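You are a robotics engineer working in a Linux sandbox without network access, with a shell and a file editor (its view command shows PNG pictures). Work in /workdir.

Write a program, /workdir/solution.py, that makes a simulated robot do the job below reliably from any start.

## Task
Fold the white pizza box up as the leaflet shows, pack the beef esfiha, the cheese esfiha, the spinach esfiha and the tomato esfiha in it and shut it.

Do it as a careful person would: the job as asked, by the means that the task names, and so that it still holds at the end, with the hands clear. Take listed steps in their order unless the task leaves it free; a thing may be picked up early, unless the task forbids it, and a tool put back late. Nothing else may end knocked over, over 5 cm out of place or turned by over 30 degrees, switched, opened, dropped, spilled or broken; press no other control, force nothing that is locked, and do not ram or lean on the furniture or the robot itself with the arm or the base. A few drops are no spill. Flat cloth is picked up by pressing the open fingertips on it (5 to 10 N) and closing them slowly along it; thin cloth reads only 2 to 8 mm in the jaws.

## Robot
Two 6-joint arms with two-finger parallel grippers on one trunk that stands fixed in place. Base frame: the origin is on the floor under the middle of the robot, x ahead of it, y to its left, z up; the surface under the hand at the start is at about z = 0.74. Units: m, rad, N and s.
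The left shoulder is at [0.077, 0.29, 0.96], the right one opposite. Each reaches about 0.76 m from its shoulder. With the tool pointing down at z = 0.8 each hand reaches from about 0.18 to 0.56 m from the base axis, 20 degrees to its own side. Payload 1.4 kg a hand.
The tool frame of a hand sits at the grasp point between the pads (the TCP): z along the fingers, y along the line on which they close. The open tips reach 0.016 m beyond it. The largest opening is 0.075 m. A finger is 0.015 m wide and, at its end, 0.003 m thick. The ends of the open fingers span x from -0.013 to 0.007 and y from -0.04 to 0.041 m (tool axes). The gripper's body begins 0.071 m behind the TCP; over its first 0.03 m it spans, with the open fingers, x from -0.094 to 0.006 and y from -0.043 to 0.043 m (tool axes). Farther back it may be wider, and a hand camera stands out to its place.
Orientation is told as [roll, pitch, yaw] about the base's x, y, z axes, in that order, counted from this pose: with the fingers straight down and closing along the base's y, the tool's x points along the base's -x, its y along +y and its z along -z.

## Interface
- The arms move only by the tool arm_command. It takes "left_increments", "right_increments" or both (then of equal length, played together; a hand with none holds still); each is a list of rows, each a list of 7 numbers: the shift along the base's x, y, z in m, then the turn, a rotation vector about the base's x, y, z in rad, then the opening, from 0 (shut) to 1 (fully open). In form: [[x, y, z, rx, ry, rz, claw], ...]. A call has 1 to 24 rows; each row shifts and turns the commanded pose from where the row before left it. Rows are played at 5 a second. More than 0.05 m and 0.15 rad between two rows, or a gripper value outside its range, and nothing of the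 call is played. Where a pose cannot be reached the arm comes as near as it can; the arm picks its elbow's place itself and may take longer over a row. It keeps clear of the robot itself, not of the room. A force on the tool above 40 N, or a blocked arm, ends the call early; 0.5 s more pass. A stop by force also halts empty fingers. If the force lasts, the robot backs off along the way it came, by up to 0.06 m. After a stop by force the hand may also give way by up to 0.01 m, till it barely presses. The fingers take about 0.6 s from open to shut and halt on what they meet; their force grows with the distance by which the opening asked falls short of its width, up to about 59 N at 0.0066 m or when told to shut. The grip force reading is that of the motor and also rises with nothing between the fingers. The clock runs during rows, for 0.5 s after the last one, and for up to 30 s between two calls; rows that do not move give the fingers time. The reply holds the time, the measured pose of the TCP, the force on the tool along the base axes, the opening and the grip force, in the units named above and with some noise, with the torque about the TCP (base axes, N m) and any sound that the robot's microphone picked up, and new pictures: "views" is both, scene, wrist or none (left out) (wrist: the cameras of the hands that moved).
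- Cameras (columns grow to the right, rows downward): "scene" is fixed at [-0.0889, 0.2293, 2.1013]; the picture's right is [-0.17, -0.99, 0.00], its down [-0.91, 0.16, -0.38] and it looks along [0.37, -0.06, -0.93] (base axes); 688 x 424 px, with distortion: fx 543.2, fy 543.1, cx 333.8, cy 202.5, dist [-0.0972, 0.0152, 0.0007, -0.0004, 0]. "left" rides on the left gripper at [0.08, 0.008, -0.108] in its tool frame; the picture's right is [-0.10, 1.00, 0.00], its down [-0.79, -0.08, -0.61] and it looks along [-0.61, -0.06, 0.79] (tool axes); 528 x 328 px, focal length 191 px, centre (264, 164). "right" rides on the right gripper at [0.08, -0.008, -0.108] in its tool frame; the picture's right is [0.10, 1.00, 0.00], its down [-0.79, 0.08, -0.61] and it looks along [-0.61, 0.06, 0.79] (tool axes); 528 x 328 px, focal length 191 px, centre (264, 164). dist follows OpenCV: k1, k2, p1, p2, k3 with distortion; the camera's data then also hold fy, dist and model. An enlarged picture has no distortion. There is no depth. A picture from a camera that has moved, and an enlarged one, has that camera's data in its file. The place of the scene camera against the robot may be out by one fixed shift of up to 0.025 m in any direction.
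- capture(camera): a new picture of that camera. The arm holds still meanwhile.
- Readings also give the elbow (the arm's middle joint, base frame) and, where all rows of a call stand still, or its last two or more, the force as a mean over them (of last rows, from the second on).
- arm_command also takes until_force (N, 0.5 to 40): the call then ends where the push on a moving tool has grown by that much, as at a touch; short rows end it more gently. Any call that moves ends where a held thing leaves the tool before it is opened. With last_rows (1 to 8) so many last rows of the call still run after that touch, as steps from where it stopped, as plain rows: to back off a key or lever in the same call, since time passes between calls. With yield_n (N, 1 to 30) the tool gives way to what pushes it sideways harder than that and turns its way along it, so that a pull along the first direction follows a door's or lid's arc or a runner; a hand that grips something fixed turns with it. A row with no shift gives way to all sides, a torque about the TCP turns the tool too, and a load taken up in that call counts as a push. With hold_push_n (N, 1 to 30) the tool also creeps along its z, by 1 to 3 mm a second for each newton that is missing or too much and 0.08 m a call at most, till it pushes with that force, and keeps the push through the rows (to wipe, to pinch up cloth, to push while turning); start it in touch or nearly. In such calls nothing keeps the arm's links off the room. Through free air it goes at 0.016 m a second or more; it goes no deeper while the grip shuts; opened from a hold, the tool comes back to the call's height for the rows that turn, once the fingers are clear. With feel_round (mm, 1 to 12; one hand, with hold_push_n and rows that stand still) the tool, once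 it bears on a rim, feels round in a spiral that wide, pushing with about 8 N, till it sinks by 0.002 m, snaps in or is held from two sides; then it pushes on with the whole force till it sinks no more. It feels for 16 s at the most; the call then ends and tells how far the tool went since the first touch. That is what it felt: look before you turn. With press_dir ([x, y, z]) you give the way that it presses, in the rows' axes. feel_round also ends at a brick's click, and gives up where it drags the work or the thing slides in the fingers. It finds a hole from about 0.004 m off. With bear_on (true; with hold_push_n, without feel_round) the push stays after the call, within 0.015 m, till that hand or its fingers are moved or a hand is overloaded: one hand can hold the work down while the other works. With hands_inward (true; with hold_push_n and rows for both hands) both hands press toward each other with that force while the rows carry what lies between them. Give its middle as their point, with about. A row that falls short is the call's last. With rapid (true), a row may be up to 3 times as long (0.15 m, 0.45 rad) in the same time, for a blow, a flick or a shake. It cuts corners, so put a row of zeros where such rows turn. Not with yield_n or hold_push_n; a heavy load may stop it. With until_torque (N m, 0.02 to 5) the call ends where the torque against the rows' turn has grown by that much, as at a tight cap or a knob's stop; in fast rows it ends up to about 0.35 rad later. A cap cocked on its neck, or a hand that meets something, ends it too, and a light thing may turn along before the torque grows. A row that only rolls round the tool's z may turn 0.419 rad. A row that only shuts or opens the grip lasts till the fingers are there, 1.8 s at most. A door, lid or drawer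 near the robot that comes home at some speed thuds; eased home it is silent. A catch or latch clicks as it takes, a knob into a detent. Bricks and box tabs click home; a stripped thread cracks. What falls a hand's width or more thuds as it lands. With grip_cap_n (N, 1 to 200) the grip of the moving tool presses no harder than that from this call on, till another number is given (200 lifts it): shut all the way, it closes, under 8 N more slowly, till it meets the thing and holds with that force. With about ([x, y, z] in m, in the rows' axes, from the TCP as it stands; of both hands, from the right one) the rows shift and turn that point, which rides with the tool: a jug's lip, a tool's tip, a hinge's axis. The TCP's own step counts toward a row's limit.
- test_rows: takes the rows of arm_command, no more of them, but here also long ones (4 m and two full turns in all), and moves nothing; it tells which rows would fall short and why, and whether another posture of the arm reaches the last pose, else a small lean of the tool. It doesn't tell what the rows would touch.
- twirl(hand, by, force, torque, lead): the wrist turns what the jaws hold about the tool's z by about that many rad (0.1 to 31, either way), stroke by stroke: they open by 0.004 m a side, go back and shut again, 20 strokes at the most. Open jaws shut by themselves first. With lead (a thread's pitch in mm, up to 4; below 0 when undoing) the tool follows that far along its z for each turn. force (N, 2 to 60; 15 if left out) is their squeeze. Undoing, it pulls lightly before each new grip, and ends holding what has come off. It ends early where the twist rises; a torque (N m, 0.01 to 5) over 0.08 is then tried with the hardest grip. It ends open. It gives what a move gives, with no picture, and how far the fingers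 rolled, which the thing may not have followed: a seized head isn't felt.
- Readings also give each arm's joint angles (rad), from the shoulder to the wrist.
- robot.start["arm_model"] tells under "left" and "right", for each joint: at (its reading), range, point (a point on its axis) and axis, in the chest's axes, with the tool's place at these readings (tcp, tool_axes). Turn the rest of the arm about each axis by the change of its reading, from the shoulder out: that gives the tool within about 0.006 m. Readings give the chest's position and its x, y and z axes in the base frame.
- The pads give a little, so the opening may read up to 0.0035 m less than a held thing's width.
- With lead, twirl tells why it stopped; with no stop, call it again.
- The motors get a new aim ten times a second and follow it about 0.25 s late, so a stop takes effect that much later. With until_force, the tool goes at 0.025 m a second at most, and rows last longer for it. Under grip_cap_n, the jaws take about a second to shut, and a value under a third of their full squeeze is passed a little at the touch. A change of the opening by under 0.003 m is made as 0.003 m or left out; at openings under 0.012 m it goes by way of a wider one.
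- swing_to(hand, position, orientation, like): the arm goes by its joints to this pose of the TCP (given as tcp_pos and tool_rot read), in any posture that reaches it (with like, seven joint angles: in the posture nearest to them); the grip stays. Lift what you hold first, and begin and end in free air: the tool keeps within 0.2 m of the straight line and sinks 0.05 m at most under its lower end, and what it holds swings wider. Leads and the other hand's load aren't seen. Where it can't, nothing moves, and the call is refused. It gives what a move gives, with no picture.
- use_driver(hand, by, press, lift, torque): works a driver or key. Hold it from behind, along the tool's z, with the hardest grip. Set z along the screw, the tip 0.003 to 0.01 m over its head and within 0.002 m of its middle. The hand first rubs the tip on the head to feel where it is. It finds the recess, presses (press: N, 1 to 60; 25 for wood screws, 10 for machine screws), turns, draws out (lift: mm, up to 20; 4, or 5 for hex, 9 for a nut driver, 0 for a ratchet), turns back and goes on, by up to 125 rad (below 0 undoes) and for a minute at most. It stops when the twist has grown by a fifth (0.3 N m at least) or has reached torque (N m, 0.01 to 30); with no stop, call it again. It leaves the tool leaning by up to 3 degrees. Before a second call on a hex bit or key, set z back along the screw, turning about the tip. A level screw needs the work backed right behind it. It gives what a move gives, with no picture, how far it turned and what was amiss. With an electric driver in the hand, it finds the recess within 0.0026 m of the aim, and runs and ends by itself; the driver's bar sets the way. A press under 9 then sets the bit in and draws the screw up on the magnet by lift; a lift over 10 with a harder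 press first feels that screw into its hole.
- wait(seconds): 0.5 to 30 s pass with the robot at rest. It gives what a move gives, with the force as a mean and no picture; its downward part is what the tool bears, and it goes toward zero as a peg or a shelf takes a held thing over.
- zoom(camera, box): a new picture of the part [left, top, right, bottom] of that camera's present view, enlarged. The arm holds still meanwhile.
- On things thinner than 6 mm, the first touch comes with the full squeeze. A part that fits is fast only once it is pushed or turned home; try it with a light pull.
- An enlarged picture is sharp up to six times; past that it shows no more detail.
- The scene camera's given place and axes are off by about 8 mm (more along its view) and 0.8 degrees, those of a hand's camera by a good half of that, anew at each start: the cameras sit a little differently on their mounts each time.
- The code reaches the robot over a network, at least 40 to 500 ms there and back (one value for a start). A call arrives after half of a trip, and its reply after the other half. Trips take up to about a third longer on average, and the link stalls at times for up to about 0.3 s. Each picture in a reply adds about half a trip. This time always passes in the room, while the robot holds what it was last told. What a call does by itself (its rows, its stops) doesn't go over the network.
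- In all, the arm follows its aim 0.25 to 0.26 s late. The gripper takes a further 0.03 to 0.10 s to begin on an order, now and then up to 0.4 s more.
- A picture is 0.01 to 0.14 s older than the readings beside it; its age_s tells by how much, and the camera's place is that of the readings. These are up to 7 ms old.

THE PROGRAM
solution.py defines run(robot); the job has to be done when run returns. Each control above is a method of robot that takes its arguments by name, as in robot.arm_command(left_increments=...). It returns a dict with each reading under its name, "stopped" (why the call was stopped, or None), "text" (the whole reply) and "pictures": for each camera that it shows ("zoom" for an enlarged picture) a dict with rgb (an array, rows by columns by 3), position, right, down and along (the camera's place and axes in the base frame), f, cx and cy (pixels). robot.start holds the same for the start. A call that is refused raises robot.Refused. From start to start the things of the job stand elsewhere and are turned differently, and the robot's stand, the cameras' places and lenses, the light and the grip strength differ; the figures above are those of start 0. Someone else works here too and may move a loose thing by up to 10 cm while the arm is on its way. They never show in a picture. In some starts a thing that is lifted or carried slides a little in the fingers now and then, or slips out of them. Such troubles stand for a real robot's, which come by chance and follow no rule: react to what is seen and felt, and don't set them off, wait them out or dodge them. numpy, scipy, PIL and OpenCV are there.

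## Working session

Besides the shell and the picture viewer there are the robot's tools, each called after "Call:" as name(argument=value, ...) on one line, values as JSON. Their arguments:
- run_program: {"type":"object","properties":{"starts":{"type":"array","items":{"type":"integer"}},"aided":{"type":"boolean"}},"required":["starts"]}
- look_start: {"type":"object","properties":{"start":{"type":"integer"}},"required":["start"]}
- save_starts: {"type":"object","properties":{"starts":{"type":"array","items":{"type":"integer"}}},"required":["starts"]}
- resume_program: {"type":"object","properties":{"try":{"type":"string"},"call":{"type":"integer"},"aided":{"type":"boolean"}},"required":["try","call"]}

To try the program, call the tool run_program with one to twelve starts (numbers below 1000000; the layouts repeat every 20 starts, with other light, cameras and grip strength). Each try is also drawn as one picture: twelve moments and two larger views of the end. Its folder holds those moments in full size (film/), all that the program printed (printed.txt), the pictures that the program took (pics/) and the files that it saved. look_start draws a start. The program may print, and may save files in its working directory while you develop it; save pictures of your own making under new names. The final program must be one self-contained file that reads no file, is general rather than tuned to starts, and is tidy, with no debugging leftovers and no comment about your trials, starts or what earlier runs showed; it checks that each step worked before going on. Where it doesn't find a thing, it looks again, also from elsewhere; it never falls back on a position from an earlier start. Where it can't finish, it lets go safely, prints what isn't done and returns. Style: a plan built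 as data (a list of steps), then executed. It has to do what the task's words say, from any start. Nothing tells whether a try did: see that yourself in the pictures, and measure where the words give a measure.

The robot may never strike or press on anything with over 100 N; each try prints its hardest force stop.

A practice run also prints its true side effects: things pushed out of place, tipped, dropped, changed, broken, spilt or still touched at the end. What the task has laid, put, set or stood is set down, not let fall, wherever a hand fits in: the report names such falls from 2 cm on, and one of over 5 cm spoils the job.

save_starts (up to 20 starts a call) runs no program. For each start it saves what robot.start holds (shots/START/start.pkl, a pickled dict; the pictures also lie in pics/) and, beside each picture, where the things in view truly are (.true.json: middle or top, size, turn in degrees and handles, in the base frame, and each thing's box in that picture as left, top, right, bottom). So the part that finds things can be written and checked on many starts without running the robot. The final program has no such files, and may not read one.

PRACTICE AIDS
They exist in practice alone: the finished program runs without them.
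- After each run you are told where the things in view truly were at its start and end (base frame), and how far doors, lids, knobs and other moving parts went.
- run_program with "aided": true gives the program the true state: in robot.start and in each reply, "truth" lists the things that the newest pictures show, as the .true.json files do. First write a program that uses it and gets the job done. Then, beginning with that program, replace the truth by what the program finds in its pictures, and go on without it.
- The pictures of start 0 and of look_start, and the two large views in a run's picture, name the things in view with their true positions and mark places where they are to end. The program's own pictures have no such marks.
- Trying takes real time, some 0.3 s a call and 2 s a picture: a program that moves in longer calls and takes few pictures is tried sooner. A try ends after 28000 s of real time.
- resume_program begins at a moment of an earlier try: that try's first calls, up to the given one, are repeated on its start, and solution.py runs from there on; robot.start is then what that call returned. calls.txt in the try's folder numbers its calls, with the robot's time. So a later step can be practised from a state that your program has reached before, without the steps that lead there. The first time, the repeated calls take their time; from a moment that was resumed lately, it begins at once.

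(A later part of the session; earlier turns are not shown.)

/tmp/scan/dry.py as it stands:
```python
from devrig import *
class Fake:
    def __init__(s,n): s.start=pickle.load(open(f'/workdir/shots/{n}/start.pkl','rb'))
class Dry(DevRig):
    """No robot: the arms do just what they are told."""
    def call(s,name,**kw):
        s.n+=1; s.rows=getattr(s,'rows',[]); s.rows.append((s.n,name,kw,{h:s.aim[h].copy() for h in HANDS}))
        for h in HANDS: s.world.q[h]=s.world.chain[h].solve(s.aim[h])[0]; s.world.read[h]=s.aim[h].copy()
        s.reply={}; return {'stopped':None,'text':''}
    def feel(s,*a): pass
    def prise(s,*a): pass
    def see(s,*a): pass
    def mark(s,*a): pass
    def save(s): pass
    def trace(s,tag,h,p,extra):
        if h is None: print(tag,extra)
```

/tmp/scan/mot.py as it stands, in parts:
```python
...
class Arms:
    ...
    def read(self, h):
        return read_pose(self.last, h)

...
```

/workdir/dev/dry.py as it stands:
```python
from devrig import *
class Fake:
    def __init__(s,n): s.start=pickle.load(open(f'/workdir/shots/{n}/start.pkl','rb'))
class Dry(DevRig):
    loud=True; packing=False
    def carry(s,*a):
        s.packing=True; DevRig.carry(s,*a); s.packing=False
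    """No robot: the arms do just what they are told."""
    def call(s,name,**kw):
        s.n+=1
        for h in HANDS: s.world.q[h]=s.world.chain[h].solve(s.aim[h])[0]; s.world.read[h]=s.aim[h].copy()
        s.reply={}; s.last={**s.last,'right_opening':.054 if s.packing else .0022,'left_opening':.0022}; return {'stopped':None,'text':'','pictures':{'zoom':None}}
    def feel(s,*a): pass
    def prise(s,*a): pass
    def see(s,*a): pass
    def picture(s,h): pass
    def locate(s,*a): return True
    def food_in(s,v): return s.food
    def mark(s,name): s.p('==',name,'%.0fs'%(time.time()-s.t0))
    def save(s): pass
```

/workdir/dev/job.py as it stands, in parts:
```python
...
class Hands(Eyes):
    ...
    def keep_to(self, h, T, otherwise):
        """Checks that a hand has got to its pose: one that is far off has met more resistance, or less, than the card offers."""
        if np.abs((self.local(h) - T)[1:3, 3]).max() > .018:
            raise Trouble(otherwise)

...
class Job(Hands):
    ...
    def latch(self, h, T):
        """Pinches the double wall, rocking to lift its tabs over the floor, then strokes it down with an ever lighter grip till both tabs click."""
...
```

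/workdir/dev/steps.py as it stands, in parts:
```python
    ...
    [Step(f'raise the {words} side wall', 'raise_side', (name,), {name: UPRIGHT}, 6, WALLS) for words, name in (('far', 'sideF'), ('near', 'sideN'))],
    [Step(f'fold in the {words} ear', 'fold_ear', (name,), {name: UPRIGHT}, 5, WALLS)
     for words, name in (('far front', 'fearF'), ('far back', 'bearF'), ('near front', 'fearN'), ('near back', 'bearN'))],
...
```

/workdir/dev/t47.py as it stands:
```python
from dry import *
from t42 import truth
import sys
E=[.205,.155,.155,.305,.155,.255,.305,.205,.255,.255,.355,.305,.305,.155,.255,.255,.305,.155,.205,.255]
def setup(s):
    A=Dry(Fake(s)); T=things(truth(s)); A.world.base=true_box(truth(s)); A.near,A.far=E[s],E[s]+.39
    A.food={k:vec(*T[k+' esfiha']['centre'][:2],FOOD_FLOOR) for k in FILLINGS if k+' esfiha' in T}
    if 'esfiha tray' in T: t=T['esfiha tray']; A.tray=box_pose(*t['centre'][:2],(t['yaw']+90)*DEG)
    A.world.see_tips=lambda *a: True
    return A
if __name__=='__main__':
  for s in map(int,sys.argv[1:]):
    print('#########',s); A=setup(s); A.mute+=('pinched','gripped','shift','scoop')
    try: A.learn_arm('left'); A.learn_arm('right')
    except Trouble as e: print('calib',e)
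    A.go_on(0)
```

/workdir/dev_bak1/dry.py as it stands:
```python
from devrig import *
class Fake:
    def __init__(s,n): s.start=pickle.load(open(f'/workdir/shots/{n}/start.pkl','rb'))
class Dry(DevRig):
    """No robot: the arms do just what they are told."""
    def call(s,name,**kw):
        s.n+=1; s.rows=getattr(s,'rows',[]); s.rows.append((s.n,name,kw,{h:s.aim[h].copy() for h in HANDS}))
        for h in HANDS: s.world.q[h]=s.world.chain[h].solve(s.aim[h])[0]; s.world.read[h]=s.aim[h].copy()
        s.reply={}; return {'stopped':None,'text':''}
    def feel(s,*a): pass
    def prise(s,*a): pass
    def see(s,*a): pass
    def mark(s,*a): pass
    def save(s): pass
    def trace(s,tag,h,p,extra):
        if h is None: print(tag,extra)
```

```bash
cd /workdir/dev; cat kin.py vis.py
```

```text
import re
from collections import namedtuple
from contextlib import suppress
from copy import copy
from functools import lru_cache, reduce

import cv2
import numpy as np
from scipy.ndimage import binary_fill_holes, maximum_filter1d
from scipy.spatial import ConvexHull, cKDTree
from scipy.spatial.transform import Rotation

DEG = np.pi / 180
UP = np.array([0., 0., 1.])
DOWN = np.diag([-1., 1., -1.])
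JOINTS = [0, 1, 3, 4, 5, 6]


def vec(*a):
    return np.array(a, float)


def unit(v):
    return np.asarray(v, float) / np.linalg.norm(v)


def dot(a, b):
    return (a * b).sum(-1)


def grid(*axes):
    """All combinations of the values, one a row."""
    return np.stack(np.meshgrid(*axes, indexing='ij'), -1).reshape(-1, len(axes)).astype(float)


def rot(turn):
    turn = np.array(turn, float)
    return Rotation.from_rotvec(turn.reshape(-1, 3)).as_matrix().reshape(turn.shape[:-1] + (3, 3))


def spin(axis, degrees):
    return rot(np.multiply.outer(np.radians(degrees), axis))


def rotvec(R):
    return Rotation.from_matrix(R).as_rotvec()


def pose(R=np.eye(3), p=(0, 0, 0)):
    T = np.zeros(np.broadcast_shapes(R.shape[:-2], np.shape(p)[:-1]) + (4, 4))
    T[..., :3, :3], T[..., :3, 3], T[..., 3, 3] = R, p, 1
    return T


def inv(T):
    return np.linalg.inv(T)


def apply(T, pts):
    pts = np.asarray(pts, float)
    return pts @ np.swapaxes(T[..., :3, :3], -1, -2) + (T[..., :3, 3] if pts.ndim == 1 else T[..., None, :3, 3])


def turn_about(point, axis, angle):
    R = rot(np.multiply.outer(angle, axis))
    return pose(R, point - R @ point)


def moved(T, by):
    return pose(T[..., :3, :3], T[..., :3, 3] + by)


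def placed(R, point, at):
    """The tool pose that puts a point of the hand at a place."""
    return pose(R, at - (R @ np.asarray(point)[..., None])[..., 0])


def down(yaw=0., tilt=0., toward=0.):
    """Fingers down, turned by yaw, then leant so that they point toward a compass direction (degrees)."""
    return spin(UP, toward) @ spin((0, -1, 0), tilt) @ spin(UP, np.subtract(yaw, toward)) @ DOWN


def read_pose(reply, hand):
    return pose(Rotation.from_euler('xyz', reply[hand + '_tool_rot']).as_matrix() @ DOWN, reply[hand + '_tcp_pos'])


class Chain:
    """Kinematics of one arm, from the robot's own model: a turret, three parallel joints, a side joint and a roll."""

    def __init__(self, start, hand):
        model = start['arm_model'][hand]
        self.at, self.range = np.array(model['at'])[JOINTS], np.array(model['range'])[JOINTS]
        self.range[2, 0] = .3
        self.points = np.array(model['point'])[JOINTS] + start['chest position']
        self.axes = np.array([unit(model['axis'][j]) for j in JOINTS])
        u, _, vt = np.linalg.svd(np.array(model['tool_axes']).T)
        self.tool = pose(u @ vt, np.array(model['tcp']) + start['chest position'])
        self.upright = self.frames(vec(0, 0, 0, 0, np.pi / 2, 0))
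        self.stack = np.array([apply(f, p) for f, p in zip(self.upright, self.points)])
        self.stack[4, 0], self.stack[5] = self.stack[5, 0], (self.upright[5] @ self.tool)[:3, 3]

    def frames(self, q):
        T, out = np.eye(4), []
        for j in range(6):
            T = T @ turn_about(self.points[j], self.axes[j], q[..., j] - self.at[j])
            out.append(T)
        return out

    def forward(self, q):
        return self.frames(q)[5] @ self.tool

    def jacobian(self, q, point):
        """How a point that rides on the hand shifts, and how the hand turns, with each joint."""
        F = self.frames(q)
        axes = np.stack([f[..., :3, :3] @ a for f, a in zip(F, self.axes)], -1)
        points = np.stack([apply(f, p) for f, p in zip(F, self.points)], -1)
        return np.concatenate([np.cross(axes, point[..., None] - points, axis=-2), axes], -2)

    def solve(self, T):
        """The joint angles for tool poses, and the reach that is to spare."""
        out, upper, fore, wrist, hand = np.diff(self.stack, axis=0)
        x, y, z, p = np.moveaxis(T[..., :3, :], -1, 0)
        to = p - hand[2] * z - hand[0] * x - self.stack[0]
        heading = np.arctan2(to[..., 1], to[..., 0])
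        ahead = np.stack([np.cos(heading), np.sin(heading), 0 * heading], -1)
        side, pitch = np.cross(UP, ahead), np.arctan2(dot(z, ahead), z[..., 2])
        a, b = dot(to, ahead) - out[0] - wrist[2] * np.sin(pitch), to[..., 2] - out[2] - wrist[2] * np.cos(pitch)
        l1, l2 = upper[2], np.linalg.norm(fore)
        bend = np.arccos(np.clip((a * a + b * b - l1 * l1 - l2 * l2) / (2 * l1 * l2), -1, 1))
        lean = np.arctan2(a, b) - np.arctan2(l2 * np.sin(bend), l1 + l2 * np.cos(bend))
        elbow = bend + np.arctan2(-fore[0], fore[2])
        pin = ahead * np.cos(pitch)[..., None] - UP * np.sin(pitch)[..., None]
        sense = np.sign(self.axes[0][2])
        q = [sense * heading, lean, elbow, (pitch - lean - elbow + np.pi) % (2 * np.pi) - np.pi,
             np.arccos(np.clip(sense * dot(z, side), -1, 1)), sense * np.arctan2(-dot(pin, y), dot(pin, x))]
        return np.stack(q, -1), l1 + l2 - np.hypot(a, b)
from model import *


class View:
    """A picture with its camera; T is the present belief of the camera's pose."""

    def __init__(self, pic, T=None, hidden=None):
        u, _, vt = np.linalg.svd(np.c_[pic['right'], pic['down'], pic['along']])
        self.given = pose(u @ vt, pic['position'])
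        self.T = self.given.copy() if T is None else T
        self.f, self.c = float(pic['f']), vec(pic['cx'] - .5, pic['cy'] - .5)
        self.rgb = np.ascontiguousarray(pic['rgb'])
        self.size = vec(*self.rgb.shape[1::-1])
        if pic.get('dist') is not None:
            K = np.array([[self.f, 0, self.c[0]], [0, pic.get('fy', self.f), self.c[1]], [0, 0, 1]])
            flat = np.array([[self.f, 0, self.c[0]], [0, self.f, self.c[1]], [0, 0, 1]])
            self.rgb = cv2.undistort(self.rgb, K, np.asarray(pic['dist'], float), None, flat)
        self.gray = cv2.GaussianBlur(self.rgb.astype('f4').mean(2), (0, 0), .7) + 25
        self.hidden = np.zeros(self.gray.shape, bool) if hidden is None else hidden
        self._near = None

    def project(self, pts):
        q = apply(inv(self.T), pts)
        return q[..., :2] / np.maximum(q[..., 2:], 1e-3) * self.f + self.c, q[..., 2]

    def rays(self, px):
        d = (np.asarray(px, float) - self.c) / self.f
        return np.concatenate([d, np.ones(d.shape[:-1] + (1,))], -1) @ self.T[:3, :3].T

    def on_level(self, px, z):
        d = self.rays(px)
        return self.T[:3, 3] + d * ((z - self.T[2, 3]) / d[..., 2:])

    def sees(self, px, depth, rim=3):
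        ok = (depth > .02) & (px >= rim).all(-1) & (px < self.size - 1 - rim).all(-1)
        i = np.clip(px, 0, self.size - 1).astype(int)
        return ok & ~self.hidden[i[..., 1], i[..., 0]]

    def from_above(self, xs, ys, z):
        """The picture laid out on a level, a row for each x and a column for each y, and where it shows anything."""
        px, depth = self.project(grid(xs, ys, [z]).reshape(len(xs), -1, 3))
        return cv2.remap(self.rgb.astype('f4'), px.astype('f4'), None, cv2.INTER_LINEAR), self.sees(px, depth)

    def nearness(self):
        """Distance to the nearest edge, for 16 directions of the way from bright to dark."""
        if self._near is None:
            g = np.log(cv2.GaussianBlur(self.gray, (0, 0), .8))
            gx, gy = cv2.Sobel(g, cv2.CV_32F, 1, 0) / 8, cv2.Sobel(g, cv2.CV_32F, 0, 1) / 8
            edge = (cv2.Canny(np.int16(gx * 4000), np.int16(gy * 4000), 50, 110, L2gradient=True) > 0) & ~self.hidden
            way = np.arctan2(-gy, -gx)
            self._near = np.array([cv2.distanceTransform(np.uint8(~(edge & (np.cos(way - a) > .92))), cv2.DIST_L2, 3)
                                   for a in np.arange(16) * np.pi / 8])
        return self._near


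def _rim_points(step=.006):
    """Points along the panels' edges, the slots and the lid's printed ring: panel, place, outward direction, and the panel beyond a crease."""
    rows = []
    loops = [(k, p[3], 1) for k, p in PANELS.items()]
    loops += [('base', vec((a, -92), (b, -92), (b, -87.7), (a, -87.7)) / 1000, -1) for a, b in ((32, 68.2), (-68.2, -32))]
    loops += [('lid', (spin(UP, np.arange(0, 360, 7.2)) @ vec(r, 0, 0))[:, :2] + RING[:2], sign) for r, sign in ((.073, 1), (.077, -1))]
    for name, o, sign in loops:
        nxt = np.roll(o, -1, 0)
        sign *= np.sign((o[:, 0] * nxt[:, 1] - o[:, 1] * nxt[:, 0]).sum())
        kin = [k for k, p in PANELS.items() if p[0] == name or k == PANELS[name][0]]
        for a, b in zip(o, nxt):
            length = np.linalg.norm(b - a)
            n = max(1, int(round(length / step)))
            out = sign * vec((b - a)[1], -(b - a)[0]) / length
            for t in (np.arange(n) + .5) / n if length > .004 else []:
                p = a + t * (b - a)
                beyond = [k for k in kin if inside(PANELS[k][3], p[None] + out * .0008)[0]] + [name]
                rows.append((name, [*p, 0], [*out, 0], beyond[0]))
    return map(np.array, zip(*rows))


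def inside(outline, pts):
    a, b = outline, np.roll(outline, -1, 0)
    x, y = pts[:, :1], pts[:, 1:2]
    cross = (a[:, 1] > y) != (b[:, 1] > y)
    at = a[:, 0] + (y - a[:, 1]) * (b[:, 0] - a[:, 0]) / (b[:, 1] - a[:, 1] + 1e-12)
    return (cross & (x < at)).sum(1) % 2 == 1


RIM_PANEL, RIM_POINT, RIM_OUT, RIM_BEYOND = _rim_points()
RIM_CUT = RIM_PANEL == RIM_BEYOND
RIM_PRINT = np.linalg.norm(RIM_POINT - RING, axis=1) < .08


def lineage(name):
    return [] if name == 'base' else [name] + lineage(PANELS[name][0])


RIM_MOVED_BY = np.array([[k in lineage(n) for k in FOLDS] for n in RIM_PANEL])


def card_along(poses, eye, pts):
    """For the ray from the eye through each point: where (1 = at the point) it meets each panel, or inf."""
    out = np.full((len(pts), len(poses)), np.inf)
    for j, (name, T) in enumerate(poses.items()):
        e, q = apply(inv(T), eye), apply(inv(T), pts)
        t = e[2] / (e[2] - q[:, 2] + 1e-12)
        hit = (t > 0) & inside(PANELS[name][3], e[:2] + t[:, None] * (q[:, :2] - e[:2]))
        out[hit, j] = t[hit]
    return out


def rim_points(base, angles, eye):
    """The card's cut edges, outer creases and print that can be seen from a place: which, where, their direction, and whether nothing lies behind."""
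    poses = panel_poses(base, angles)
    P, out, up, next_up = np.zeros((4,) + RIM_POINT.shape)
    own = np.zeros((len(P), len(poses)), bool)
    for j, (name, T) in enumerate(poses.items()):
        m = RIM_PANEL == name
        P[m], out[m], up[m], next_up[RIM_BEYOND == name] = apply(T, RIM_POINT[m]), RIM_OUT[m] @ T[:3, :3].T, T[:3, 2], T[:3, 2]
        own[:, j] = m | (RIM_BEYOND == name)
    ray = P - eye
    i = np.flatnonzero(RIM_CUT & (~RIM_PRINT | (dot(ray, up) > .03)) | (dot(up, next_up) < .8) & (dot(ray, up) > np.maximum(dot(ray, next_up), 0)))
    ray, out, up, own = ray[i], out[i], up[i], own[i]
    dist = np.linalg.norm(ray, axis=1)
    along = np.cross(up, out) * np.sign(dot(ray, up))[:, None]
    across = np.cross(along, ray)
    across /= np.linalg.norm(across, axis=1)[:, None]
    P = P[i] - up * (CARD / 2 * np.sign(dot(ray, up)))[:, None] + out * .001 * ~RIM_CUT[i, None]
    keep = ~((card_along(poses, eye, P - across * .0005) < 1 - .002 / dist[:, None]) & ~own).any(1)
    gap = (np.where(own, np.inf, card_along(poses, eye, P + across * np.maximum(dist / 64, .004)[:, None])).min(1) - 1) * dist
    keep &= gap > .006
    return [a[keep] for a in (i, P, along, np.isinf(gap) & RIM_CUT[i] | RIM_PRINT[i])]


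def rim_in_view(view, base, angles):
    """The card's edges as this view should show them, with how they move with the camera, the box and its folds."""
    poses, eye = panel_poses(base, angles), view.T[:3, 3]
    rim = rim_points(base, angles, eye)
    px, depth = view.project(rim[1])
    i, P, along, free, px, depth = (a[view.sees(px, depth)] for a in rim + [px, depth])
    R = view.T[:3, :3]
    lens = (R.T[None, :2] - ((px - view.c) / view.f)[:, :, None] * R[:, 2]) * (view.f / depth)[:, None, None]
    along = np.einsum('nij,nj->ni', lens, along)
    normal = along[:, ::-1] * [1, -1] / np.linalg.norm(along, axis=1)[:, None]
    I = np.eye(3)
    moves = [np.broadcast_to(-a, P.shape) for a in I] + [np.cross(P - eye, a) for a in I]
    moves += [np.broadcast_to(a, P.shape) for a in I] + [np.cross(a, P - base[:3, 3]) for a in I]
    for j, name in enumerate(FOLDS):
        T, (_, point, axis, _) = poses[name], PANELS[name]
        moves.append(np.cross(T[:3, :3] @ axis, P - apply(T, point)) * RIM_MOVED_BY[i, j:j + 1])
    crowd = cKDTree(px).query_ball_point(px, .003 * view.f / depth, return_length=True)
    return dict(px=px, normal=normal, free=free, panel=RIM_PANEL[i], weight=np.where(RIM_CUT[i], 1, .5) / crowd, J=lens @ np.stack(moves, -1))


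def edge_offsets(view, rim, reach):
    """How far along its normal each rim point finds an edge, and how clear that edge is."""
    s = np.arange(-np.ceil(reach) - 2, np.ceil(reach) + 2.1, .5)
    n = rim['normal']
    at = rim['px'][:, None, None] + s[:, None, None] * n[:, None, None] + vec(-1.5, 0, 1.5)[:, None] * (n[:, ::-1] * [1, -1])[:, None, None]
    at = at.reshape(len(n), -1, 2).astype('f4')
    line = cv2.remap(view.gray, at, None, cv2.INTER_LINEAR, borderMode=cv2.BORDER_REPLICATE).reshape(len(n), -1, 3).mean(2)
    blind = cv2.remap(np.uint8(view.hidden), at, None, cv2.INTER_NEAREST).reshape(len(n), -1, 3).any(2)
    drop, s = (line[:, :-4] - line[:, 4:]) / line.mean(1, keepdims=True), s[2:-2]
    drop = np.where(rim['free'][:, None], np.maximum(drop, -.4 * drop), np.abs(drop)) * ~blind[:, 2:-2]
    peak = np.zeros_like(drop, bool)
    peak[:, 1:-1] = (drop[:, 1:-1] >= drop[:, :-2]) & (drop[:, 1:-1] > drop[:, 2:])
    best = np.clip((np.sqrt(drop) * peak * np.exp(-(s / reach) ** 2)).argmax(1), 1, len(s) - 2)
    a, b, c = (drop[np.arange(len(n)), best + k] for k in (-1, 0, 1))
    clear = np.clip((b - .02) / .08, 0, 1) * peak[np.arange(len(n)), best]
    return s[best] + .25 * np.clip((a - c) / (a - 2 * b + c - 1e-9), -1, 1), clear


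def best_places(view, places, pts, alongs, free, blur, count):
    """The poses, out of many, at which an outline lies best on the view's edges; no two of them alike."""
    pick = np.linspace(0, len(pts) - 1, 90).astype(int)
    gains = []
    for part in np.array_split(places, len(places) // 4000 + 1):
        px, depth = view.project(apply(part, pts[pick]))
        along = view.project(apply(part, pts[pick] + alongs[pick] * .002))[0] - px
        way = np.round(np.arctan2(-along[..., 0], along[..., 1]) * 8 / np.pi).astype(int) % 16
        x, y = np.moveaxis(np.clip(px, 0, view.size - 1).astype(int), -1, 0)
        near = np.minimum(view.nearness()[way, y, x], np.where(free[pick], np.inf, view.nearness()[way - 8, y, x]))
        gains.append(((.7 - np.minimum(near * depth / view.f / blur, 1)) * view.sees(px, depth)).sum(1))
    gain, best = np.concatenate(gains), []
    for _ in range(count):
        best.append(places[gain.argmax()])
        gain[np.abs((places - best[-1])[:, :2, [0, 3]] / (10, 1)).max((1, 2)) < 1.5 * blur] = -np.inf
    return best


def nudged(T, d):
    return pose(rot(d[3:6]) @ T[:3, :3], T[:3, 3] + d[:3])


class Fit:
    """Fits the cameras' poses, the box's pose and its folds to the edges in some views.
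    spread: a square root of the prior covariance; 6 rows a view, 6 for the box, one a fold."""

    def __init__(self, views, base, angles, spread):
        self.views = views
        self.base0, self.angles0 = base, vec(*[angles.get(k, 0) for k in FOLDS])
        u, s, vt = np.linalg.svd(spread, full_matrices=False)
        self.S, self.basis = (u * s)[:, s > 1e-5], vt[s > 1e-5]
        self.set(np.zeros(self.S.shape[1]))

    def set(self, z):
        self.z, d, n = z, self.S @ z, 6 * len(self.views)
        for i, v in enumerate(self.views):
            v.T = nudged(v.prior, d[6 * i:])
        self.base = nudged(self.base0, d[n:])
        self.angles = dict(zip(FOLDS, self.angles0 + np.degrees(d[n + 6:])))

    def rims(self):
        out, n = [], 6 * len(self.views)
        for i, v in enumerate(self.views):
            rim = rim_in_view(v, self.base, self.angles)
            rim['J'] = rim['J'] @ np.r_[self.S[6 * i:6 * i + 6], self.S[n:]]
            if len(rim['px']):
                out.append((v, rim))
        return out

    def refine(self, reaches=(8, 6, 4, 3, 2.5, 2, 2)):
        for reach in reaches:
            rows, self.found = [], []
            for v, rim in self.rims():
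                off, clear = edge_offsets(v, rim, reach)
                rows.append((np.einsum('ni,nij->nj', rim['normal'], rim['J']), off, clear, rim['weight']))
                self.found.append((v, rim, off, clear))
            if not rows:
                self.score = self.share = 0
                self.cov = np.eye(len(self.z))
                return self
            J, off, clear, weight = (np.concatenate(x) for x in zip(*rows))
            step = np.zeros(len(self.z))
            for scale in (1, .6, .35, .3):
                w = weight * clear / (1 + ((off - J @ step) / (scale * reach)) ** 2) ** 2 / max(1, reach / 2) ** 2
                H = J.T @ (J * w[:, None]) + np.eye(len(step))
                step = np.linalg.solve(H, J.T @ (w * off) - self.z)
            self.set(self.z + step)
        hit = clear * np.exp(-(off - J @ step) ** 2 / 1.5)
        self.share, self.cov = hit @ weight / weight.sum(), np.linalg.inv(H)
        self.score = (hit - .35) @ weight - .5 * self.z @ self.z
        return self

    def search(self, tries=4, seed=0):
        """Random search over the whole spread, then refinement of the best guesses."""
        rng, best = np.random.default_rng(seed), None
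        for attempt in range(tries + 1):
            self.set(np.zeros(len(self.z)))
            if attempt:
                zs = rng.normal(size=(1500, len(self.z)))
                for blur in (14, 10, 7, 5, 4, 3):
                    cost = (zs ** 2).sum(1) / 400
                    rims = self.rims()
                    for v, rim in rims:
                        pick = rng.permutation(len(rim['px']))[:120]
                        at = rim['px'][pick] + np.einsum('nij,sj->sni', rim['J'][pick], zs - self.z, optimize=True)
                        way = np.round(np.arctan2(*rim['normal'][pick].T[::-1]) * 8 / np.pi).astype(int) % 16
                        x, y = np.clip(at, 0, v.size - 1).astype(int).transpose(2, 0, 1)
                        d = v.nearness()[way, y, x]
                        d = np.where(rim['free'][pick], d, np.minimum(d, v.nearness()[(way + 8) % 16, y, x]))
                        miss = np.where(v.sees(at, np.ones(x.shape), 0), np.minimum(d / blur, 1), .75)
                        cost += miss.mean(1) * len(rim['px']) / sum(len(r['px']) for _, r in rims)
                    top = zs[np.argsort(cost)[:40]]
                    self.set(top[:5].mean(0))
                    zs = top[rng.integers(0, 40, 1500) * rng.integers(0, 40, 1500) // 40]
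                    zs = zs + rng.normal(size=(1500, 40)) @ (top - top.mean(0)) * .09 + .03 * rng.normal(size=zs.shape)
                self.set(top[0])
            self.refine()
            if best is None or self.score > best[0]:
                best = self.score, self.z
        self.set(best[1])
        return self.refine((2,))
```

```bash
cd /workdir/dev; grep -n "class Dry" -A6 dry.py | cut -c1-160; python3 - <<'E'
s=open('dry.py').read()
i=s.index('\n',s.index('class Dry'))
s=s[:i]+"\n    def keep_to(self,*a): pass\n    def latch(self,*a): pass"+s[i:]
open('dry.py','w').write(s)
E
for s in 10 2 16; do (timeout 400 python3 t47.py $s > /tmp/dry$s.txt 2>&1 &) ; done; sleep 100; for s in 10 2 16; do grep -E "==|GAVE|While|Error" /tmp/dry$s.txt | cut -c1-60 | tr '\n' '|' | sed 's/== //g;s/fold in the //g'; echo; done
```

```text
4:class Dry(DevRig):
5-    loud=True; packing=False
6-    def carry(s,*a):
7-        s.packing=True; DevRig.carry(s,*a); s.packing=False
8-    """No robot: the arms do just what they are told."""
9-    def call(s,name,**kw):
10-        s.n+=1
raise the near side wall 1.9 9s|raise the far side wall 21.6 13s|far back ear 0.0 22s|near front ear 0.6 30s|near back ear 0.1 38s|far front ear 1.9 43s|roll the front wall over the ears 0.4 57s|near wing 17.3 60s|far wing 13.1 75s|raise the back wall and the lid 0.8 84s|flap 0.4 89s|pack the beef esfiha 0.5 91s|    self.attempt(step, min(costs) + 2 * (self.failures 3)|AttributeError: 'NoneType' object has no attribute 'from_abo|
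raise the far side wall 0.4 7s|raise the near side wall 30.0 11s|far front ear 1.2 28s|near front ear 0.6 37s|near back ear 0.0 45s|far back ear 30.0 51s|roll the front wall over the ears 0.2 59s|near wing 1.7 63s|far wing 10.8 67s|raise the back wall and the lid 0.8 80s|flap 0.1 85s|pack the beef esfiha 0.1 88s|    self.attempt(step, min(costs) + 2 * (self.failures 3)|AttributeError: 'NoneType' object has no attribute 'from_abo|
raise the far side wall 0.8 6s|raise the near side wall 1.3 13s|far back ear 0.1 24s|near front ear 0.7 31s|near back ear 0.7 38s|far front ear 30.0 44s|roll the front wall over the ears 0.3 56s|far wing 2.9 59s|near wing 5.9 64s|raise the back wall and the lid 1.6 80s|flap 0.4 85s|pack the beef esfiha 0.3 88s|    self.attempt(step, min(costs) + 2 * (self.failures 3)|AttributeError: 'NoneType' object has no attribute 'from_abo|
```

Call:
run_program(starts=[40,43,46,54,55,56,57,58,30,22,25,32], aided=true)

```text
start 40: the program ran to its end; ended at 1197 s after 622 calls; force stops 0; side effects: none; picture: runs/082_start40/film.png
truly, at the start (base frame, m): white pizza box middle [0.376, 0.246, 0.741], turned 3.0 degrees; beef esfiha middle [0.319, -0.226, 0.752], turned -78.0 degrees; white pizza box inside top [0.376, 0.248, 0.743], turned 3.0 degrees; cheese esfiha middle [0.374, -0.156, 0.752], turned -8.0 degrees; spinach esfiha middle [0.452, -0.197, 0.752], turned 62.0 degrees; tomato esfiha middle [0.506, -0.127, 0.752], turned 132.0 degrees; esfiha tray middle [0.413, -0.177, 0.744], turned -78.0 degrees; white pizza box left front ear middle [0.266, 0.119, 0.741], turned to -0.0 degrees (shut 90.0, open 0.0); white pizza box wall top middle [0.382, 0.098, 0.741], turned to -0.0 degrees (shut 90.0, open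 0.0); white pizza box front wall middle [0.381, 0.126, 0.741], turned to -0.0 degrees (shut 90.0, open 0.0); white pizza box inner wall middle [0.384, 0.071, 0.741], turned to 0.0 degrees (shut 90.0, open 0.0); white pizza box left side middle [0.26, 0.241, 0.741], turned to 0.0 degrees (shut 90.0, open 0.0); white pizza box right front ear middle [0.497, 0.129, 0.741], turned to -0.0 degrees (shut 90.0, open 0.0); white pizza box right side middle [0.491, 0.251, 0.741], turned to 0.0 degrees (shut 90.0, open 0.0); white pizza box left back ear middle [0.255, 0.361, 0.741], turned to 0.0 degrees (shut 90.0, open 0.0); white pizza box back wall middle [0.37, 0.367, 0.741], turned to -0.0 degrees (shut 90.0, open 0.0)
truly, at the end (base frame, m): white pizza box middle [0.379, 0.053, 0.741], turned -7.0 degrees; white pizza box inside top [0.379, 0.054, 0.743], turned -7.0 degrees; white pizza box left lid wing middle [0.293, 0.068, 0.767], turned to 89.7 degrees (shut 90.0, open 0.0); white pizza box back wall middle [0.391, 0.149, 0.766], turned to 88.1 degrees (shut 90.0, open 0.0); white pizza box left side middle [0.288, 0.064, 0.766], turned to 89.5 degrees (shut 90.0, open 0.0); white pizza box lid middle [0.38, 0.059, 0.786], turned to 93.9 degrees (shut 90.0, open 0.0); white pizza box right back ear middle [0.455, 0.137, 0.766], turned to 89.5 degrees (shut 90.0, open 0.0); white pizza box wall top middle [0.367, -0.04, 0.79], turned to 79.4 degrees (shut 90.0, open 0.0); white pizza box right lid wing middle [0.464, 0.045, 0.767], turned to 93.9 degrees (shut 90.0, open 0.0); white pizza box inner wall middle [0.367, -0.036, 0.767], turned to 99.6 degrees (shut 90.0, open 0.0); white pizza box right side middle [0.47, 0.041, 0.766], turned to 89.5 degrees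 (shut 90.0, open 0.0); white pizza box front wall middle [0.367, -0.043, 0.766], turned to 89.5 degrees (shut 90.0, open 0.0); esfiha tray middle [0.413, -0.177, 0.744], turned -78.0 degrees
truly, parts that move: white pizza box left front ear turns from 90 (shut) to 0 (open) degrees: -0 at the start, -27.9 to 159.8 on the way, 89.6 at the end; white pizza box wall top turns from 90 (shut) to 0 (open) degrees: -0 at the start, -0.3 to 97.4 on the way, 79.4 at the end; white pizza box front wall turns from 90 (shut) to 0 (open) degrees: -0 at the start, -2.3 to 90.7 on the way, 89.5 at the end; white pizza box inner wall turns from 90 (shut) to 0 (open) degrees: 0 at the start, 0 to 109.8 on the way, 99.6 at the end; white pizza box left side turns from 90 (shut) to 0 (open) degrees: 0 at the start, 0 to 146.7 on the way, 89.5 at the end; white pizza box right front ear turns from 90 (shut) to 0 (open) degrees: -0 at the start, -27.9 to 155.2 on the way, 89.6 at the end; white pizza box right side turns from 90 (shut) to 0 (open) degrees: 0 at the start, 0 to 146.8 on the way, 89.5 at the end; white pizza box left back ear turns from 90 (shut) to 0 (open) degrees: 0 at the start, -27.9 to 161.5 on the way, 89.5 at the end
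TIME 1200 cpu 118 sim 1196 {'arm_command': 864, 'wait': 105, 'capture': 52, 'zoom': 2}

start 43: the program ran to its end; ended at 1294 s after 651 calls; force stops 0; side effects: none; picture: runs/082_start43/film.png
truly, at the start (base frame, m): white pizza box middle [0.475, 0.131, 0.741], turned -1.0 degrees; beef esfiha middle [0.599, -0.154, 0.752], turned 107.0 degrees; white pizza box inside top [0.475, 0.133, 0.743], turned -1.0 degrees; cheese esfiha middle [0.55, -0.227, 0.752], turned 177.0 degrees; spinach esfiha middle [0.469, -0.193, 0.752], turned -113.0 degrees; tomato esfiha middle [0.42, -0.266, 0.752], turned -43.0 degrees; esfiha tray middle [0.51, -0.21, 0.744], turned 107.0 degrees; white pizza box inner wall middle [0.471, -0.044, 0.741], turned to 0.0 degrees (shut 90.0, open 0.0); white pizza box left front ear middle [0.357, 0.011, 0.741], turned to -0.0 degrees (shut 90.0, open 0.0); white pizza box wall top middle [0.472, -0.017, 0.741], turned to -0.0 degrees (shut 90.0, open 0.0); white pizza box left side middle [0.359, 0.133, 0.741], turned to 0.0 degrees (shut 90.0, open 0.0); white pizza box front wall middle [0.472, 0.01, 0.741], turned to -0.0 degrees (shut 90.0, open 0.0); white pizza box left back ear middle [0.362, 0.254, 0.741], turned to 0.0 degrees (shut 90.0, open 0.0); white pizza box right front ear middle [0.588, 0.006, 0.741], turned to -0.0 degrees (shut 90.0, open 0.0); white pizza box back wall middle [0.478, 0.252, 0.741], turned to -0.0 degrees (shut 90.0, open 0.0); white pizza box left lid wing middle [0.374, 0.373, 0.741], turned to 0.0 degrees (shut 90.0, open 0.0)
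truly, at the end (base frame, m): white pizza box middle [0.361, 0.089, 0.741], turned -2.0 degrees; white pizza box left lid wing middle [0.274, 0.096, 0.767], turned to 91.2 degrees (shut 90.0, open 0.0); white pizza box back wall middle [0.365, 0.186, 0.766], turned to 88.6 degrees (shut 90.0, open 0.0); white pizza box left side middle [0.269, 0.093, 0.766], turned to 89.5 degrees (shut 90.0, open 0.0); white pizza box lid middle [0.361, 0.095, 0.786], turned to 93.4 degrees (shut 90.0, open 0.0); white pizza box right back ear middle [0.429, 0.179, 0.766], turned to 90.7 degrees (shut 90.0, open 0.0); white pizza box wall top middle [0.357, -0.004, 0.79], turned to 79.1 degrees (shut 90.0, open 0.0); white pizza box inner wall middle [0.357, -0.001, 0.767], turned to 99.8 degrees (shut 90.0, open 0.0); white pizza box right side middle [0.452, 0.085, 0.766], turned to 89.5 degrees (shut 90.0, open 0.0); white pizza box front wall middle [0.357, -0.008, 0.766], turned to 89.5 degrees (shut 90.0, open 0.0); white pizza box right front ear middle [0.419, -0.007, 0.766], turned to 89.6 degrees (shut 90.0, open 0.0); esfiha tray middle [0.51, -0.21, 0.744], turned 107.0 degrees
truly, parts that move: white pizza box inner wall turns from 90 (shut) to 0 (open) degrees: 0 at the start, -0.1 to 109.4 on the way, 99.8 at the end; white pizza box left front ear turns from 90 (shut) to 0 (open) degrees: -0 at the start, -27.3 to 163.4 on the way, 89.6 at the end; white pizza box wall top turns from 90 (shut) to 0 (open) degrees: -0 at the start, -0.3 to 97.4 on the way, 79.1 at the end; white pizza box left side turns from 90 (shut) to 0 (open) degrees: 0 at the start, 0 to 146 on the way, 89.5 at the end; white pizza box front wall turns from 90 (shut) to 0 (open) degrees: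 -0 at the start, -0.1 to 90.6 on the way, 89.5 at the end; white pizza box left back ear turns from 90 (shut) to 0 (open) degrees: 0 at the start, -27.3 to 163.6 on the way, 89.5 at the end; white pizza box right front ear turns from 90 (shut) to 0 (open) degrees: -0 at the start, -27.9 to 150.8 on the way, 89.6 at the end; white pizza box back wall turns from 90 (shut) to 0 (open) degrees: -0 at the start, -0.8 to 90.5 on the way, 88.6 at the end
TIME 1318 cpu 132 sim 1294 {'arm_command': 919, 'wait': 125, 'capture': 58, 'zoom': 2}

start 46: the program ran to its end; ended at 1711 s after 816 calls; force stops 0; side effects: none; picture: runs/082_start46/film.png
truly, at the start (base frame, m): white pizza box middle [0.512, 0.13, 0.741], turned 9.0 degrees; beef esfiha middle [0.42, -0.204, 0.752], turned -97.0 degrees; white pizza box inside top [0.512, 0.131, 0.743], turned 9.0 degrees; cheese esfiha middle [0.495, -0.157, 0.752], turned -27.0 degrees; spinach esfiha middle [0.555, -0.221, 0.752], turned 43.0 degrees; tomato esfiha middle [0.63, -0.174, 0.752], turned 113.0 degrees; white pizza box left side middle [0.398, 0.112, 0.741], turned to 0.0 degrees (shut 90.0, open 0.0); white pizza box left front ear middle [0.417, -0.009, 0.741], turned to -0.0 degrees (shut 90.0, open 0.0); white pizza box left back ear middle [0.379, 0.23, 0.741], turned to 0.0 degrees (shut 90.0, open 0.0); white pizza box front wall middle [0.531, 0.01, 0.741], turned to -0.0 degrees (shut 90.0, open 0.0); white pizza box wall top middle [0.535, -0.017, 0.741], turned to -0.0 degrees (shut 90.0, open 0.0); white pizza box back wall middle [0.493, 0.249, 0.741], turned to -0.0 degrees (shut 90.0, open 0.0); white pizza box inner wall middle [0.539, -0.043, 0.741], turned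 to 0.0 degrees (shut 90.0, open 0.0); white pizza box left lid wing middle [0.37, 0.35, 0.741], turned to 0.0 degrees (shut 90.0, open 0.0); white pizza box right side middle [0.626, 0.148, 0.741], turned to 0.0 degrees (shut 90.0, open 0.0); white pizza box lid middle [0.475, 0.363, 0.741], turned to 0.0 degrees (shut 90.0, open 0.0)
truly, at the end (base frame, m): white pizza box middle [0.354, 0.1, 0.741], turned 0.0 degrees; white pizza box inside top [0.354, 0.102, 0.743], turned 0.0 degrees; white pizza box left back ear middle [0.29, 0.194, 0.766], turned to 89.5 degrees (shut 90.0, open 0.0); white pizza box back wall middle [0.355, 0.197, 0.766], turned to 88.7 degrees (shut 90.0, open 0.0); white pizza box left lid wing middle [0.268, 0.104, 0.767], turned to 91.5 degrees (shut 90.0, open 0.0); white pizza box lid middle [0.354, 0.106, 0.786], turned to 93.4 degrees (shut 90.0, open 0.0); white pizza box left side middle [0.263, 0.101, 0.766], turned to 89.5 degrees (shut 90.0, open 0.0); white pizza box right back ear middle [0.42, 0.192, 0.766], turned to 90.9 degrees (shut 90.0, open 0.0); white pizza box right lid wing middle [0.44, 0.103, 0.767], turned to 93.6 degrees (shut 90.0, open 0.0); white pizza box wall top middle [0.354, 0.007, 0.79], turned to 80.4 degrees (shut 90.0, open 0.0); white pizza box right side middle [0.446, 0.099, 0.766], turned to 89.5 degrees (shut 90.0, open 0.0); white pizza box lid flap middle [0.354, 0.014, 0.763], turned to 86.6 degrees (shut 90.0, open 0.0); white pizza box inner wall middle [0.354, 0.01, 0.767], turned to 98.7 degrees (shut 90.0, open 0.0); white pizza box front wall middle [0.354, 0.003, 0.766], turned to 89.5 degrees (shut 90.0, open 0.0); white pizza box right front ear middle [0.416, 0.006, 0.766],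 turned to 89.6 degrees (shut 90.0, open 0.0); esfiha tray middle [0.525, -0.19, 0.744], turned -97.0 degrees
truly, parts that move: white pizza box left side turns from 90 (shut) to 0 (open) degrees: 0 at the start, 0 to 146 on the way, 89.5 at the end; white pizza box left front ear turns from 90 (shut) to 0 (open) degrees: -0 at the start, -27.5 to 157.1 on the way, 89.6 at the end; white pizza box left back ear turns from 90 (shut) to 0 (open) degrees: 0 at the start, -27.5 to 163.1 on the way, 89.5 at the end; white pizza box front wall turns from 90 (shut) to 0 (open) degrees: -0 at the start, -0.1 to 90.5 on the way, 89.5 at the end; white pizza box wall top turns from 90 (shut) to 0 (open) degrees: -0 at the start, -0.4 to 97 on the way, 80.4 at the end; white pizza box back wall turns from 90 (shut) to 0 (open) degrees: -0 at the start, -1.1 to 90.5 on the way, 88.7 at the end; white pizza box inner wall turns from 90 (shut) to 0 (open) degrees: 0 at the start, 0 to 105.4 on the way, 98.7 at the end; white pizza box left lid wing turns from 90 (shut) to 0 (open) degrees: 0 at the start, 0 to 163.5 on the way, 91.5 at the end
While trying to roll the front wall over the ears: the wall is not between the fingers.
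While trying to roll the front wall over the ears: the edge slipped off the finger.
While trying to fold in the near wing: no clear way for the hands.
While trying to fold in the near wing: the edge slipped off the finger.
TIME 1662 cpu 184 sim 1711 {'arm_command': 1166, 'wait': 147, 'capture': 71, 'zoom': 2}

start 54: the program ran to its end; ended at 1171 s after 628 calls; force stops 0; side effects: none; picture: runs/082_start54/film.png
truly, at the start (base frame, m): white pizza box middle [0.42, 0.145, 0.741], turned -15.0 degrees; beef esfiha middle [0.377, -0.262, 0.752], turned -71.0 degrees; white pizza box inside top [0.421, 0.147, 0.743], turned -15.0 degrees; cheese esfiha middle [0.423, -0.187, 0.752], turned -1.0 degrees; spinach esfiha middle [0.506, -0.217, 0.752], turned 69.0 degrees; tomato esfiha middle [0.552, -0.142, 0.752], turned 139.0 degrees; esfiha tray middle [0.465, -0.202, 0.744], turned -71.0 degrees; white pizza box left front ear middle [0.276, 0.058, 0.741], turned to -0.0 degrees (shut 90.0, open 0.0); white pizza box left side middle [0.309, 0.176, 0.741], turned to 0.0 degrees (shut 90.0, open 0.0); white pizza box front wall middle [0.388, 0.029, 0.741], turned to -0.0 degrees (shut 90.0, open 0.0); white pizza box inner wall middle [0.374, -0.023, 0.741], turned to 0.0 degrees (shut 90.0, open 0.0); white pizza box wall top middle [0.381, 0.003, 0.741], turned to -0.0 degrees (shut 90.0, open 0.0); white pizza box left back ear middle [0.341, 0.292, 0.741], turned to 0.0 degrees (shut 90.0, open 0.0); white pizza box right front ear middle [0.499, -0.003, 0.741], turned to -0.0 degrees (shut 90.0, open 0.0); white pizza box back wall middle [0.452, 0.262, 0.741], turned to -0.0 degrees (shut 90.0, open 0.0); white pizza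 box right side middle [0.532, 0.115, 0.741], turned to 0.0 degrees (shut 90.0, open 0.0)
truly, at the end (base frame, m): white pizza box middle [0.373, 0.056, 0.741], turned -7.0 degrees; white pizza box left lid wing middle [0.287, 0.069, 0.767], turned to 89.2 degrees (shut 90.0, open 0.0); white pizza box back wall middle [0.385, 0.152, 0.766], turned to 88.3 degrees (shut 90.0, open 0.0); white pizza box left side middle [0.282, 0.066, 0.766], turned to 89.5 degrees (shut 90.0, open 0.0); white pizza box lid middle [0.374, 0.062, 0.786], turned to 93.8 degrees (shut 90.0, open 0.0); white pizza box right back ear middle [0.448, 0.141, 0.766], turned to 89.8 degrees (shut 90.0, open 0.0); white pizza box wall top middle [0.363, -0.037, 0.79], turned to 79.4 degrees (shut 90.0, open 0.0); white pizza box right lid wing middle [0.459, 0.05, 0.767], turned to 94.6 degrees (shut 90.0, open 0.0); white pizza box inner wall middle [0.363, -0.034, 0.767], turned to 99.6 degrees (shut 90.0, open 0.0); white pizza box right side middle [0.465, 0.045, 0.766], turned to 89.5 degrees (shut 90.0, open 0.0); white pizza box front wall middle [0.362, -0.041, 0.766], turned to 89.5 degrees (shut 90.0, open 0.0); esfiha tray middle [0.465, -0.202, 0.744], turned -71.0 degrees
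truly, parts that move: white pizza box left front ear turns from 90 (shut) to 0 (open) degrees: -0 at the start, -25.8 to 158.6 on the way, 89.6 at the end; white pizza box left side turns from 90 (shut) to 0 (open) degrees: 0 at the start, 0 to 145.2 on the way, 89.5 at the end; white pizza box front wall turns from 90 (shut) to 0 (open) degrees: -0 at the start, -2.8 to 91.1 on the way, 89.5 at the end; white pizza box inner wall turns from 90 (shut) to 0 (open) degrees: 0 at the start, 0 to 109 on the way, 99.6 at the end; white pizza box wall top turns from 90 (shut) to 0 (open) degrees: -0 at the start, -0.4 to 97.3 on the way, 79.4 at the end; white pizza box left back ear turns from 90 (shut) to 0 (open) degrees: 0 at the start, -25 to 163.5 on the way, 89.5 at the end; white pizza box right front ear turns from 90 (shut) to 0 (open) degrees: -0 at the start, -19.2 to 158.5 on the way, 89.6 at the end; white pizza box back wall turns from 90 (shut) to 0 (open) degrees: -0 at the start, -2.5 to 90.5 on the way, 88.3 at the end
TIME 1173 cpu 126 sim 1170 {'arm_command': 830, 'wait': 101, 'capture': 48, 'zoom': 2}

start 55: the program ran to its end; ended at 1424 s after 662 calls; force stops 0; side effects: none; picture: runs/082_start55/film.png
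truly, at the start (base frame, m): white pizza box middle [0.414, 0.112, 0.741], turned -13.0 degrees; beef esfiha middle [0.56, -0.2, 0.752], turned 90.0 degrees; white pizza box inside top [0.415, 0.114, 0.743], turned -13.0 degrees; cheese esfiha middle [0.492, -0.257, 0.752], turned 160.0 degrees; spinach esfiha middle [0.424, -0.201, 0.752], turned -130.0 degrees; tomato esfiha middle [0.356, -0.258, 0.752], turned -60.0 degrees; white pizza box left side middle [0.302, 0.138, 0.741], turned to 0.0 degrees (shut 90.0, open 0.0); white pizza box left front ear middle [0.275, 0.019, 0.741], turned to -0.0 degrees (shut 90.0, open 0.0); white pizza box front wall middle [0.387, -0.005, 0.741], turned to -0.0 degrees (shut 90.0, open 0.0); white pizza box wall top middle [0.381, -0.032, 0.741], turned to -0.0 degrees (shut 90.0, open 0.0); white pizza box left back ear middle [0.329, 0.255, 0.741], turned to 0.0 degrees (shut 90.0, open 0.0); white pizza box inner wall middle [0.375, -0.058, 0.741], turned to 0.0 degrees (shut 90.0, open 0.0); white pizza box back wall middle [0.441, 0.23, 0.741], turned to -0.0 degrees (shut 90.0, open 0.0); esfiha tray middle [0.458, -0.229, 0.744], turned 90.0 degrees; white pizza box right side middle [0.527, 0.086, 0.741], turned to 0.0 degrees (shut 90.0, open 0.0); white pizza box right front ear middle [0.5, -0.033, 0.741], turned to -0.0 degrees (shut 90.0, open 0.0)
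truly, at the end (base frame, m): white pizza box middle [0.375, 0.056, 0.741], turned -7.0 degrees; white pizza box inside top [0.376, 0.057, 0.743], turned -7.0 degrees; white pizza box left lid wing middle [0.289, 0.07, 0.767], turned to 88.7 degrees (shut 90.0, open 0.0); white pizza box back wall middle [0.387, 0.152, 0.766], turned to 88.6 degrees (shut 90.0, open 0.0); white pizza box left side middle [0.284, 0.067, 0.766], turned to 89.5 degrees (shut 90.0, open 0.0); white pizza box lid middle [0.376, 0.062, 0.786], turned to 93.4 degrees (shut 90.0, open 0.0); white pizza box right back ear middle [0.451, 0.14, 0.766], turned to 90.9 degrees (shut 90.0, open 0.0); white pizza box wall top middle [0.364, -0.037, 0.79], turned to 80.6 degrees (shut 90.0, open 0.0); white pizza box inner wall middle [0.364, -0.033, 0.767], turned to 98.5 degrees (shut 90.0, open 0.0); white pizza box right side middle [0.466, 0.044, 0.766], turned to 89.5 degrees (shut 90.0, open 0.0); white pizza box front wall middle [0.363, -0.041, 0.766], turned to 89.5 degrees (shut 90.0, open 0.0); esfiha tray middle [0.458, -0.229, 0.744], turned 91.0 degrees
truly, parts that move: white pizza box left side turns from 90 (shut) to 0 (open) degrees: 0 at the start, 0 to 145.8 on the way, 89.5 at the end; white pizza box left front ear turns from 90 (shut) to 0 (open) degrees: -0 at the start, -27 to 158.6 on the way, 89.6 at the end; white pizza box front wall turns from 90 (shut) to 0 (open) degrees: -0 at the start, -1.7 to 90.8 on the way, 89.5 at the end; white pizza box wall top turns from 90 (shut) to 0 (open) degrees: -0 at the start, -0.3 to 97.3 on the way, 80.6 at the end; white pizza box left back ear turns from 90 (shut) to 0 (open) degrees: 0 at the start, -27 to 163.3 on the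 way, 90.7 at the end; white pizza box inner wall turns from 90 (shut) to 0 (open) degrees: 0 at the start, 0 to 109.1 on the way, 98.5 at the end; white pizza box back wall turns from 90 (shut) to 0 (open) degrees: -0 at the start, -2.2 to 90.5 on the way, 88.6 at the end; white pizza box right side turns from 90 (shut) to 0 (open) degrees: 0 at the start, 0 to 143.8 on the way, 89.5 at the end
While trying to fold in the near wing: the edge slipped off the finger.
TIME 1433 cpu 146 sim 1423 {'arm_command': 1015, 'wait': 128, 'capture': 63, 'zoom': 2}

start 56: the program ran to its end; ended at 1306 s after 599 calls; force stops 0; side effects: none; picture: runs/082_start56/film.png
truly, at the start (base frame, m): white pizza box middle [0.456, 0.131, 0.741], turned 23.0 degrees; beef esfiha middle [0.613, -0.131, 0.752], turned 93.0 degrees; white pizza box inside top [0.456, 0.133, 0.743], turned 23.0 degrees; cheese esfiha middle [0.548, -0.19, 0.752], turned 163.0 degrees; spinach esfiha middle [0.477, -0.138, 0.752], turned -127.0 degrees; tomato esfiha middle [0.412, -0.197, 0.752], turned -57.0 degrees; white pizza box left side middle [0.349, 0.087, 0.741], turned to 0.0 degrees (shut 90.0, open 0.0); white pizza box left back ear middle [0.303, 0.198, 0.741], turned to 0.0 degrees (shut 90.0, open 0.0); white pizza box left front ear middle [0.397, -0.026, 0.741], turned to -0.0 degrees (shut 90.0, open 0.0); white pizza box back wall middle [0.41, 0.243, 0.741], turned to -0.0 degrees (shut 90.0, open 0.0); white pizza box left lid wing middle [0.266, 0.311, 0.741], turned to 0.0 degrees (shut 90.0, open 0.0); esfiha tray middle [0.512, -0.164, 0.744], turned 93.0 degrees; white pizza box front wall middle [0.503, 0.02, 0.741], turned to -0.0 degrees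 (shut 90.0, open 0.0); white pizza box lid middle [0.365, 0.349, 0.741], turned to -0.0 degrees (shut 90.0, open 0.0); white pizza box wall top middle [0.513, -0.005, 0.741], turned to -0.0 degrees (shut 90.0, open 0.0); white pizza box inner wall middle [0.524, -0.03, 0.741], turned to 0.0 degrees (shut 90.0, open 0.0)
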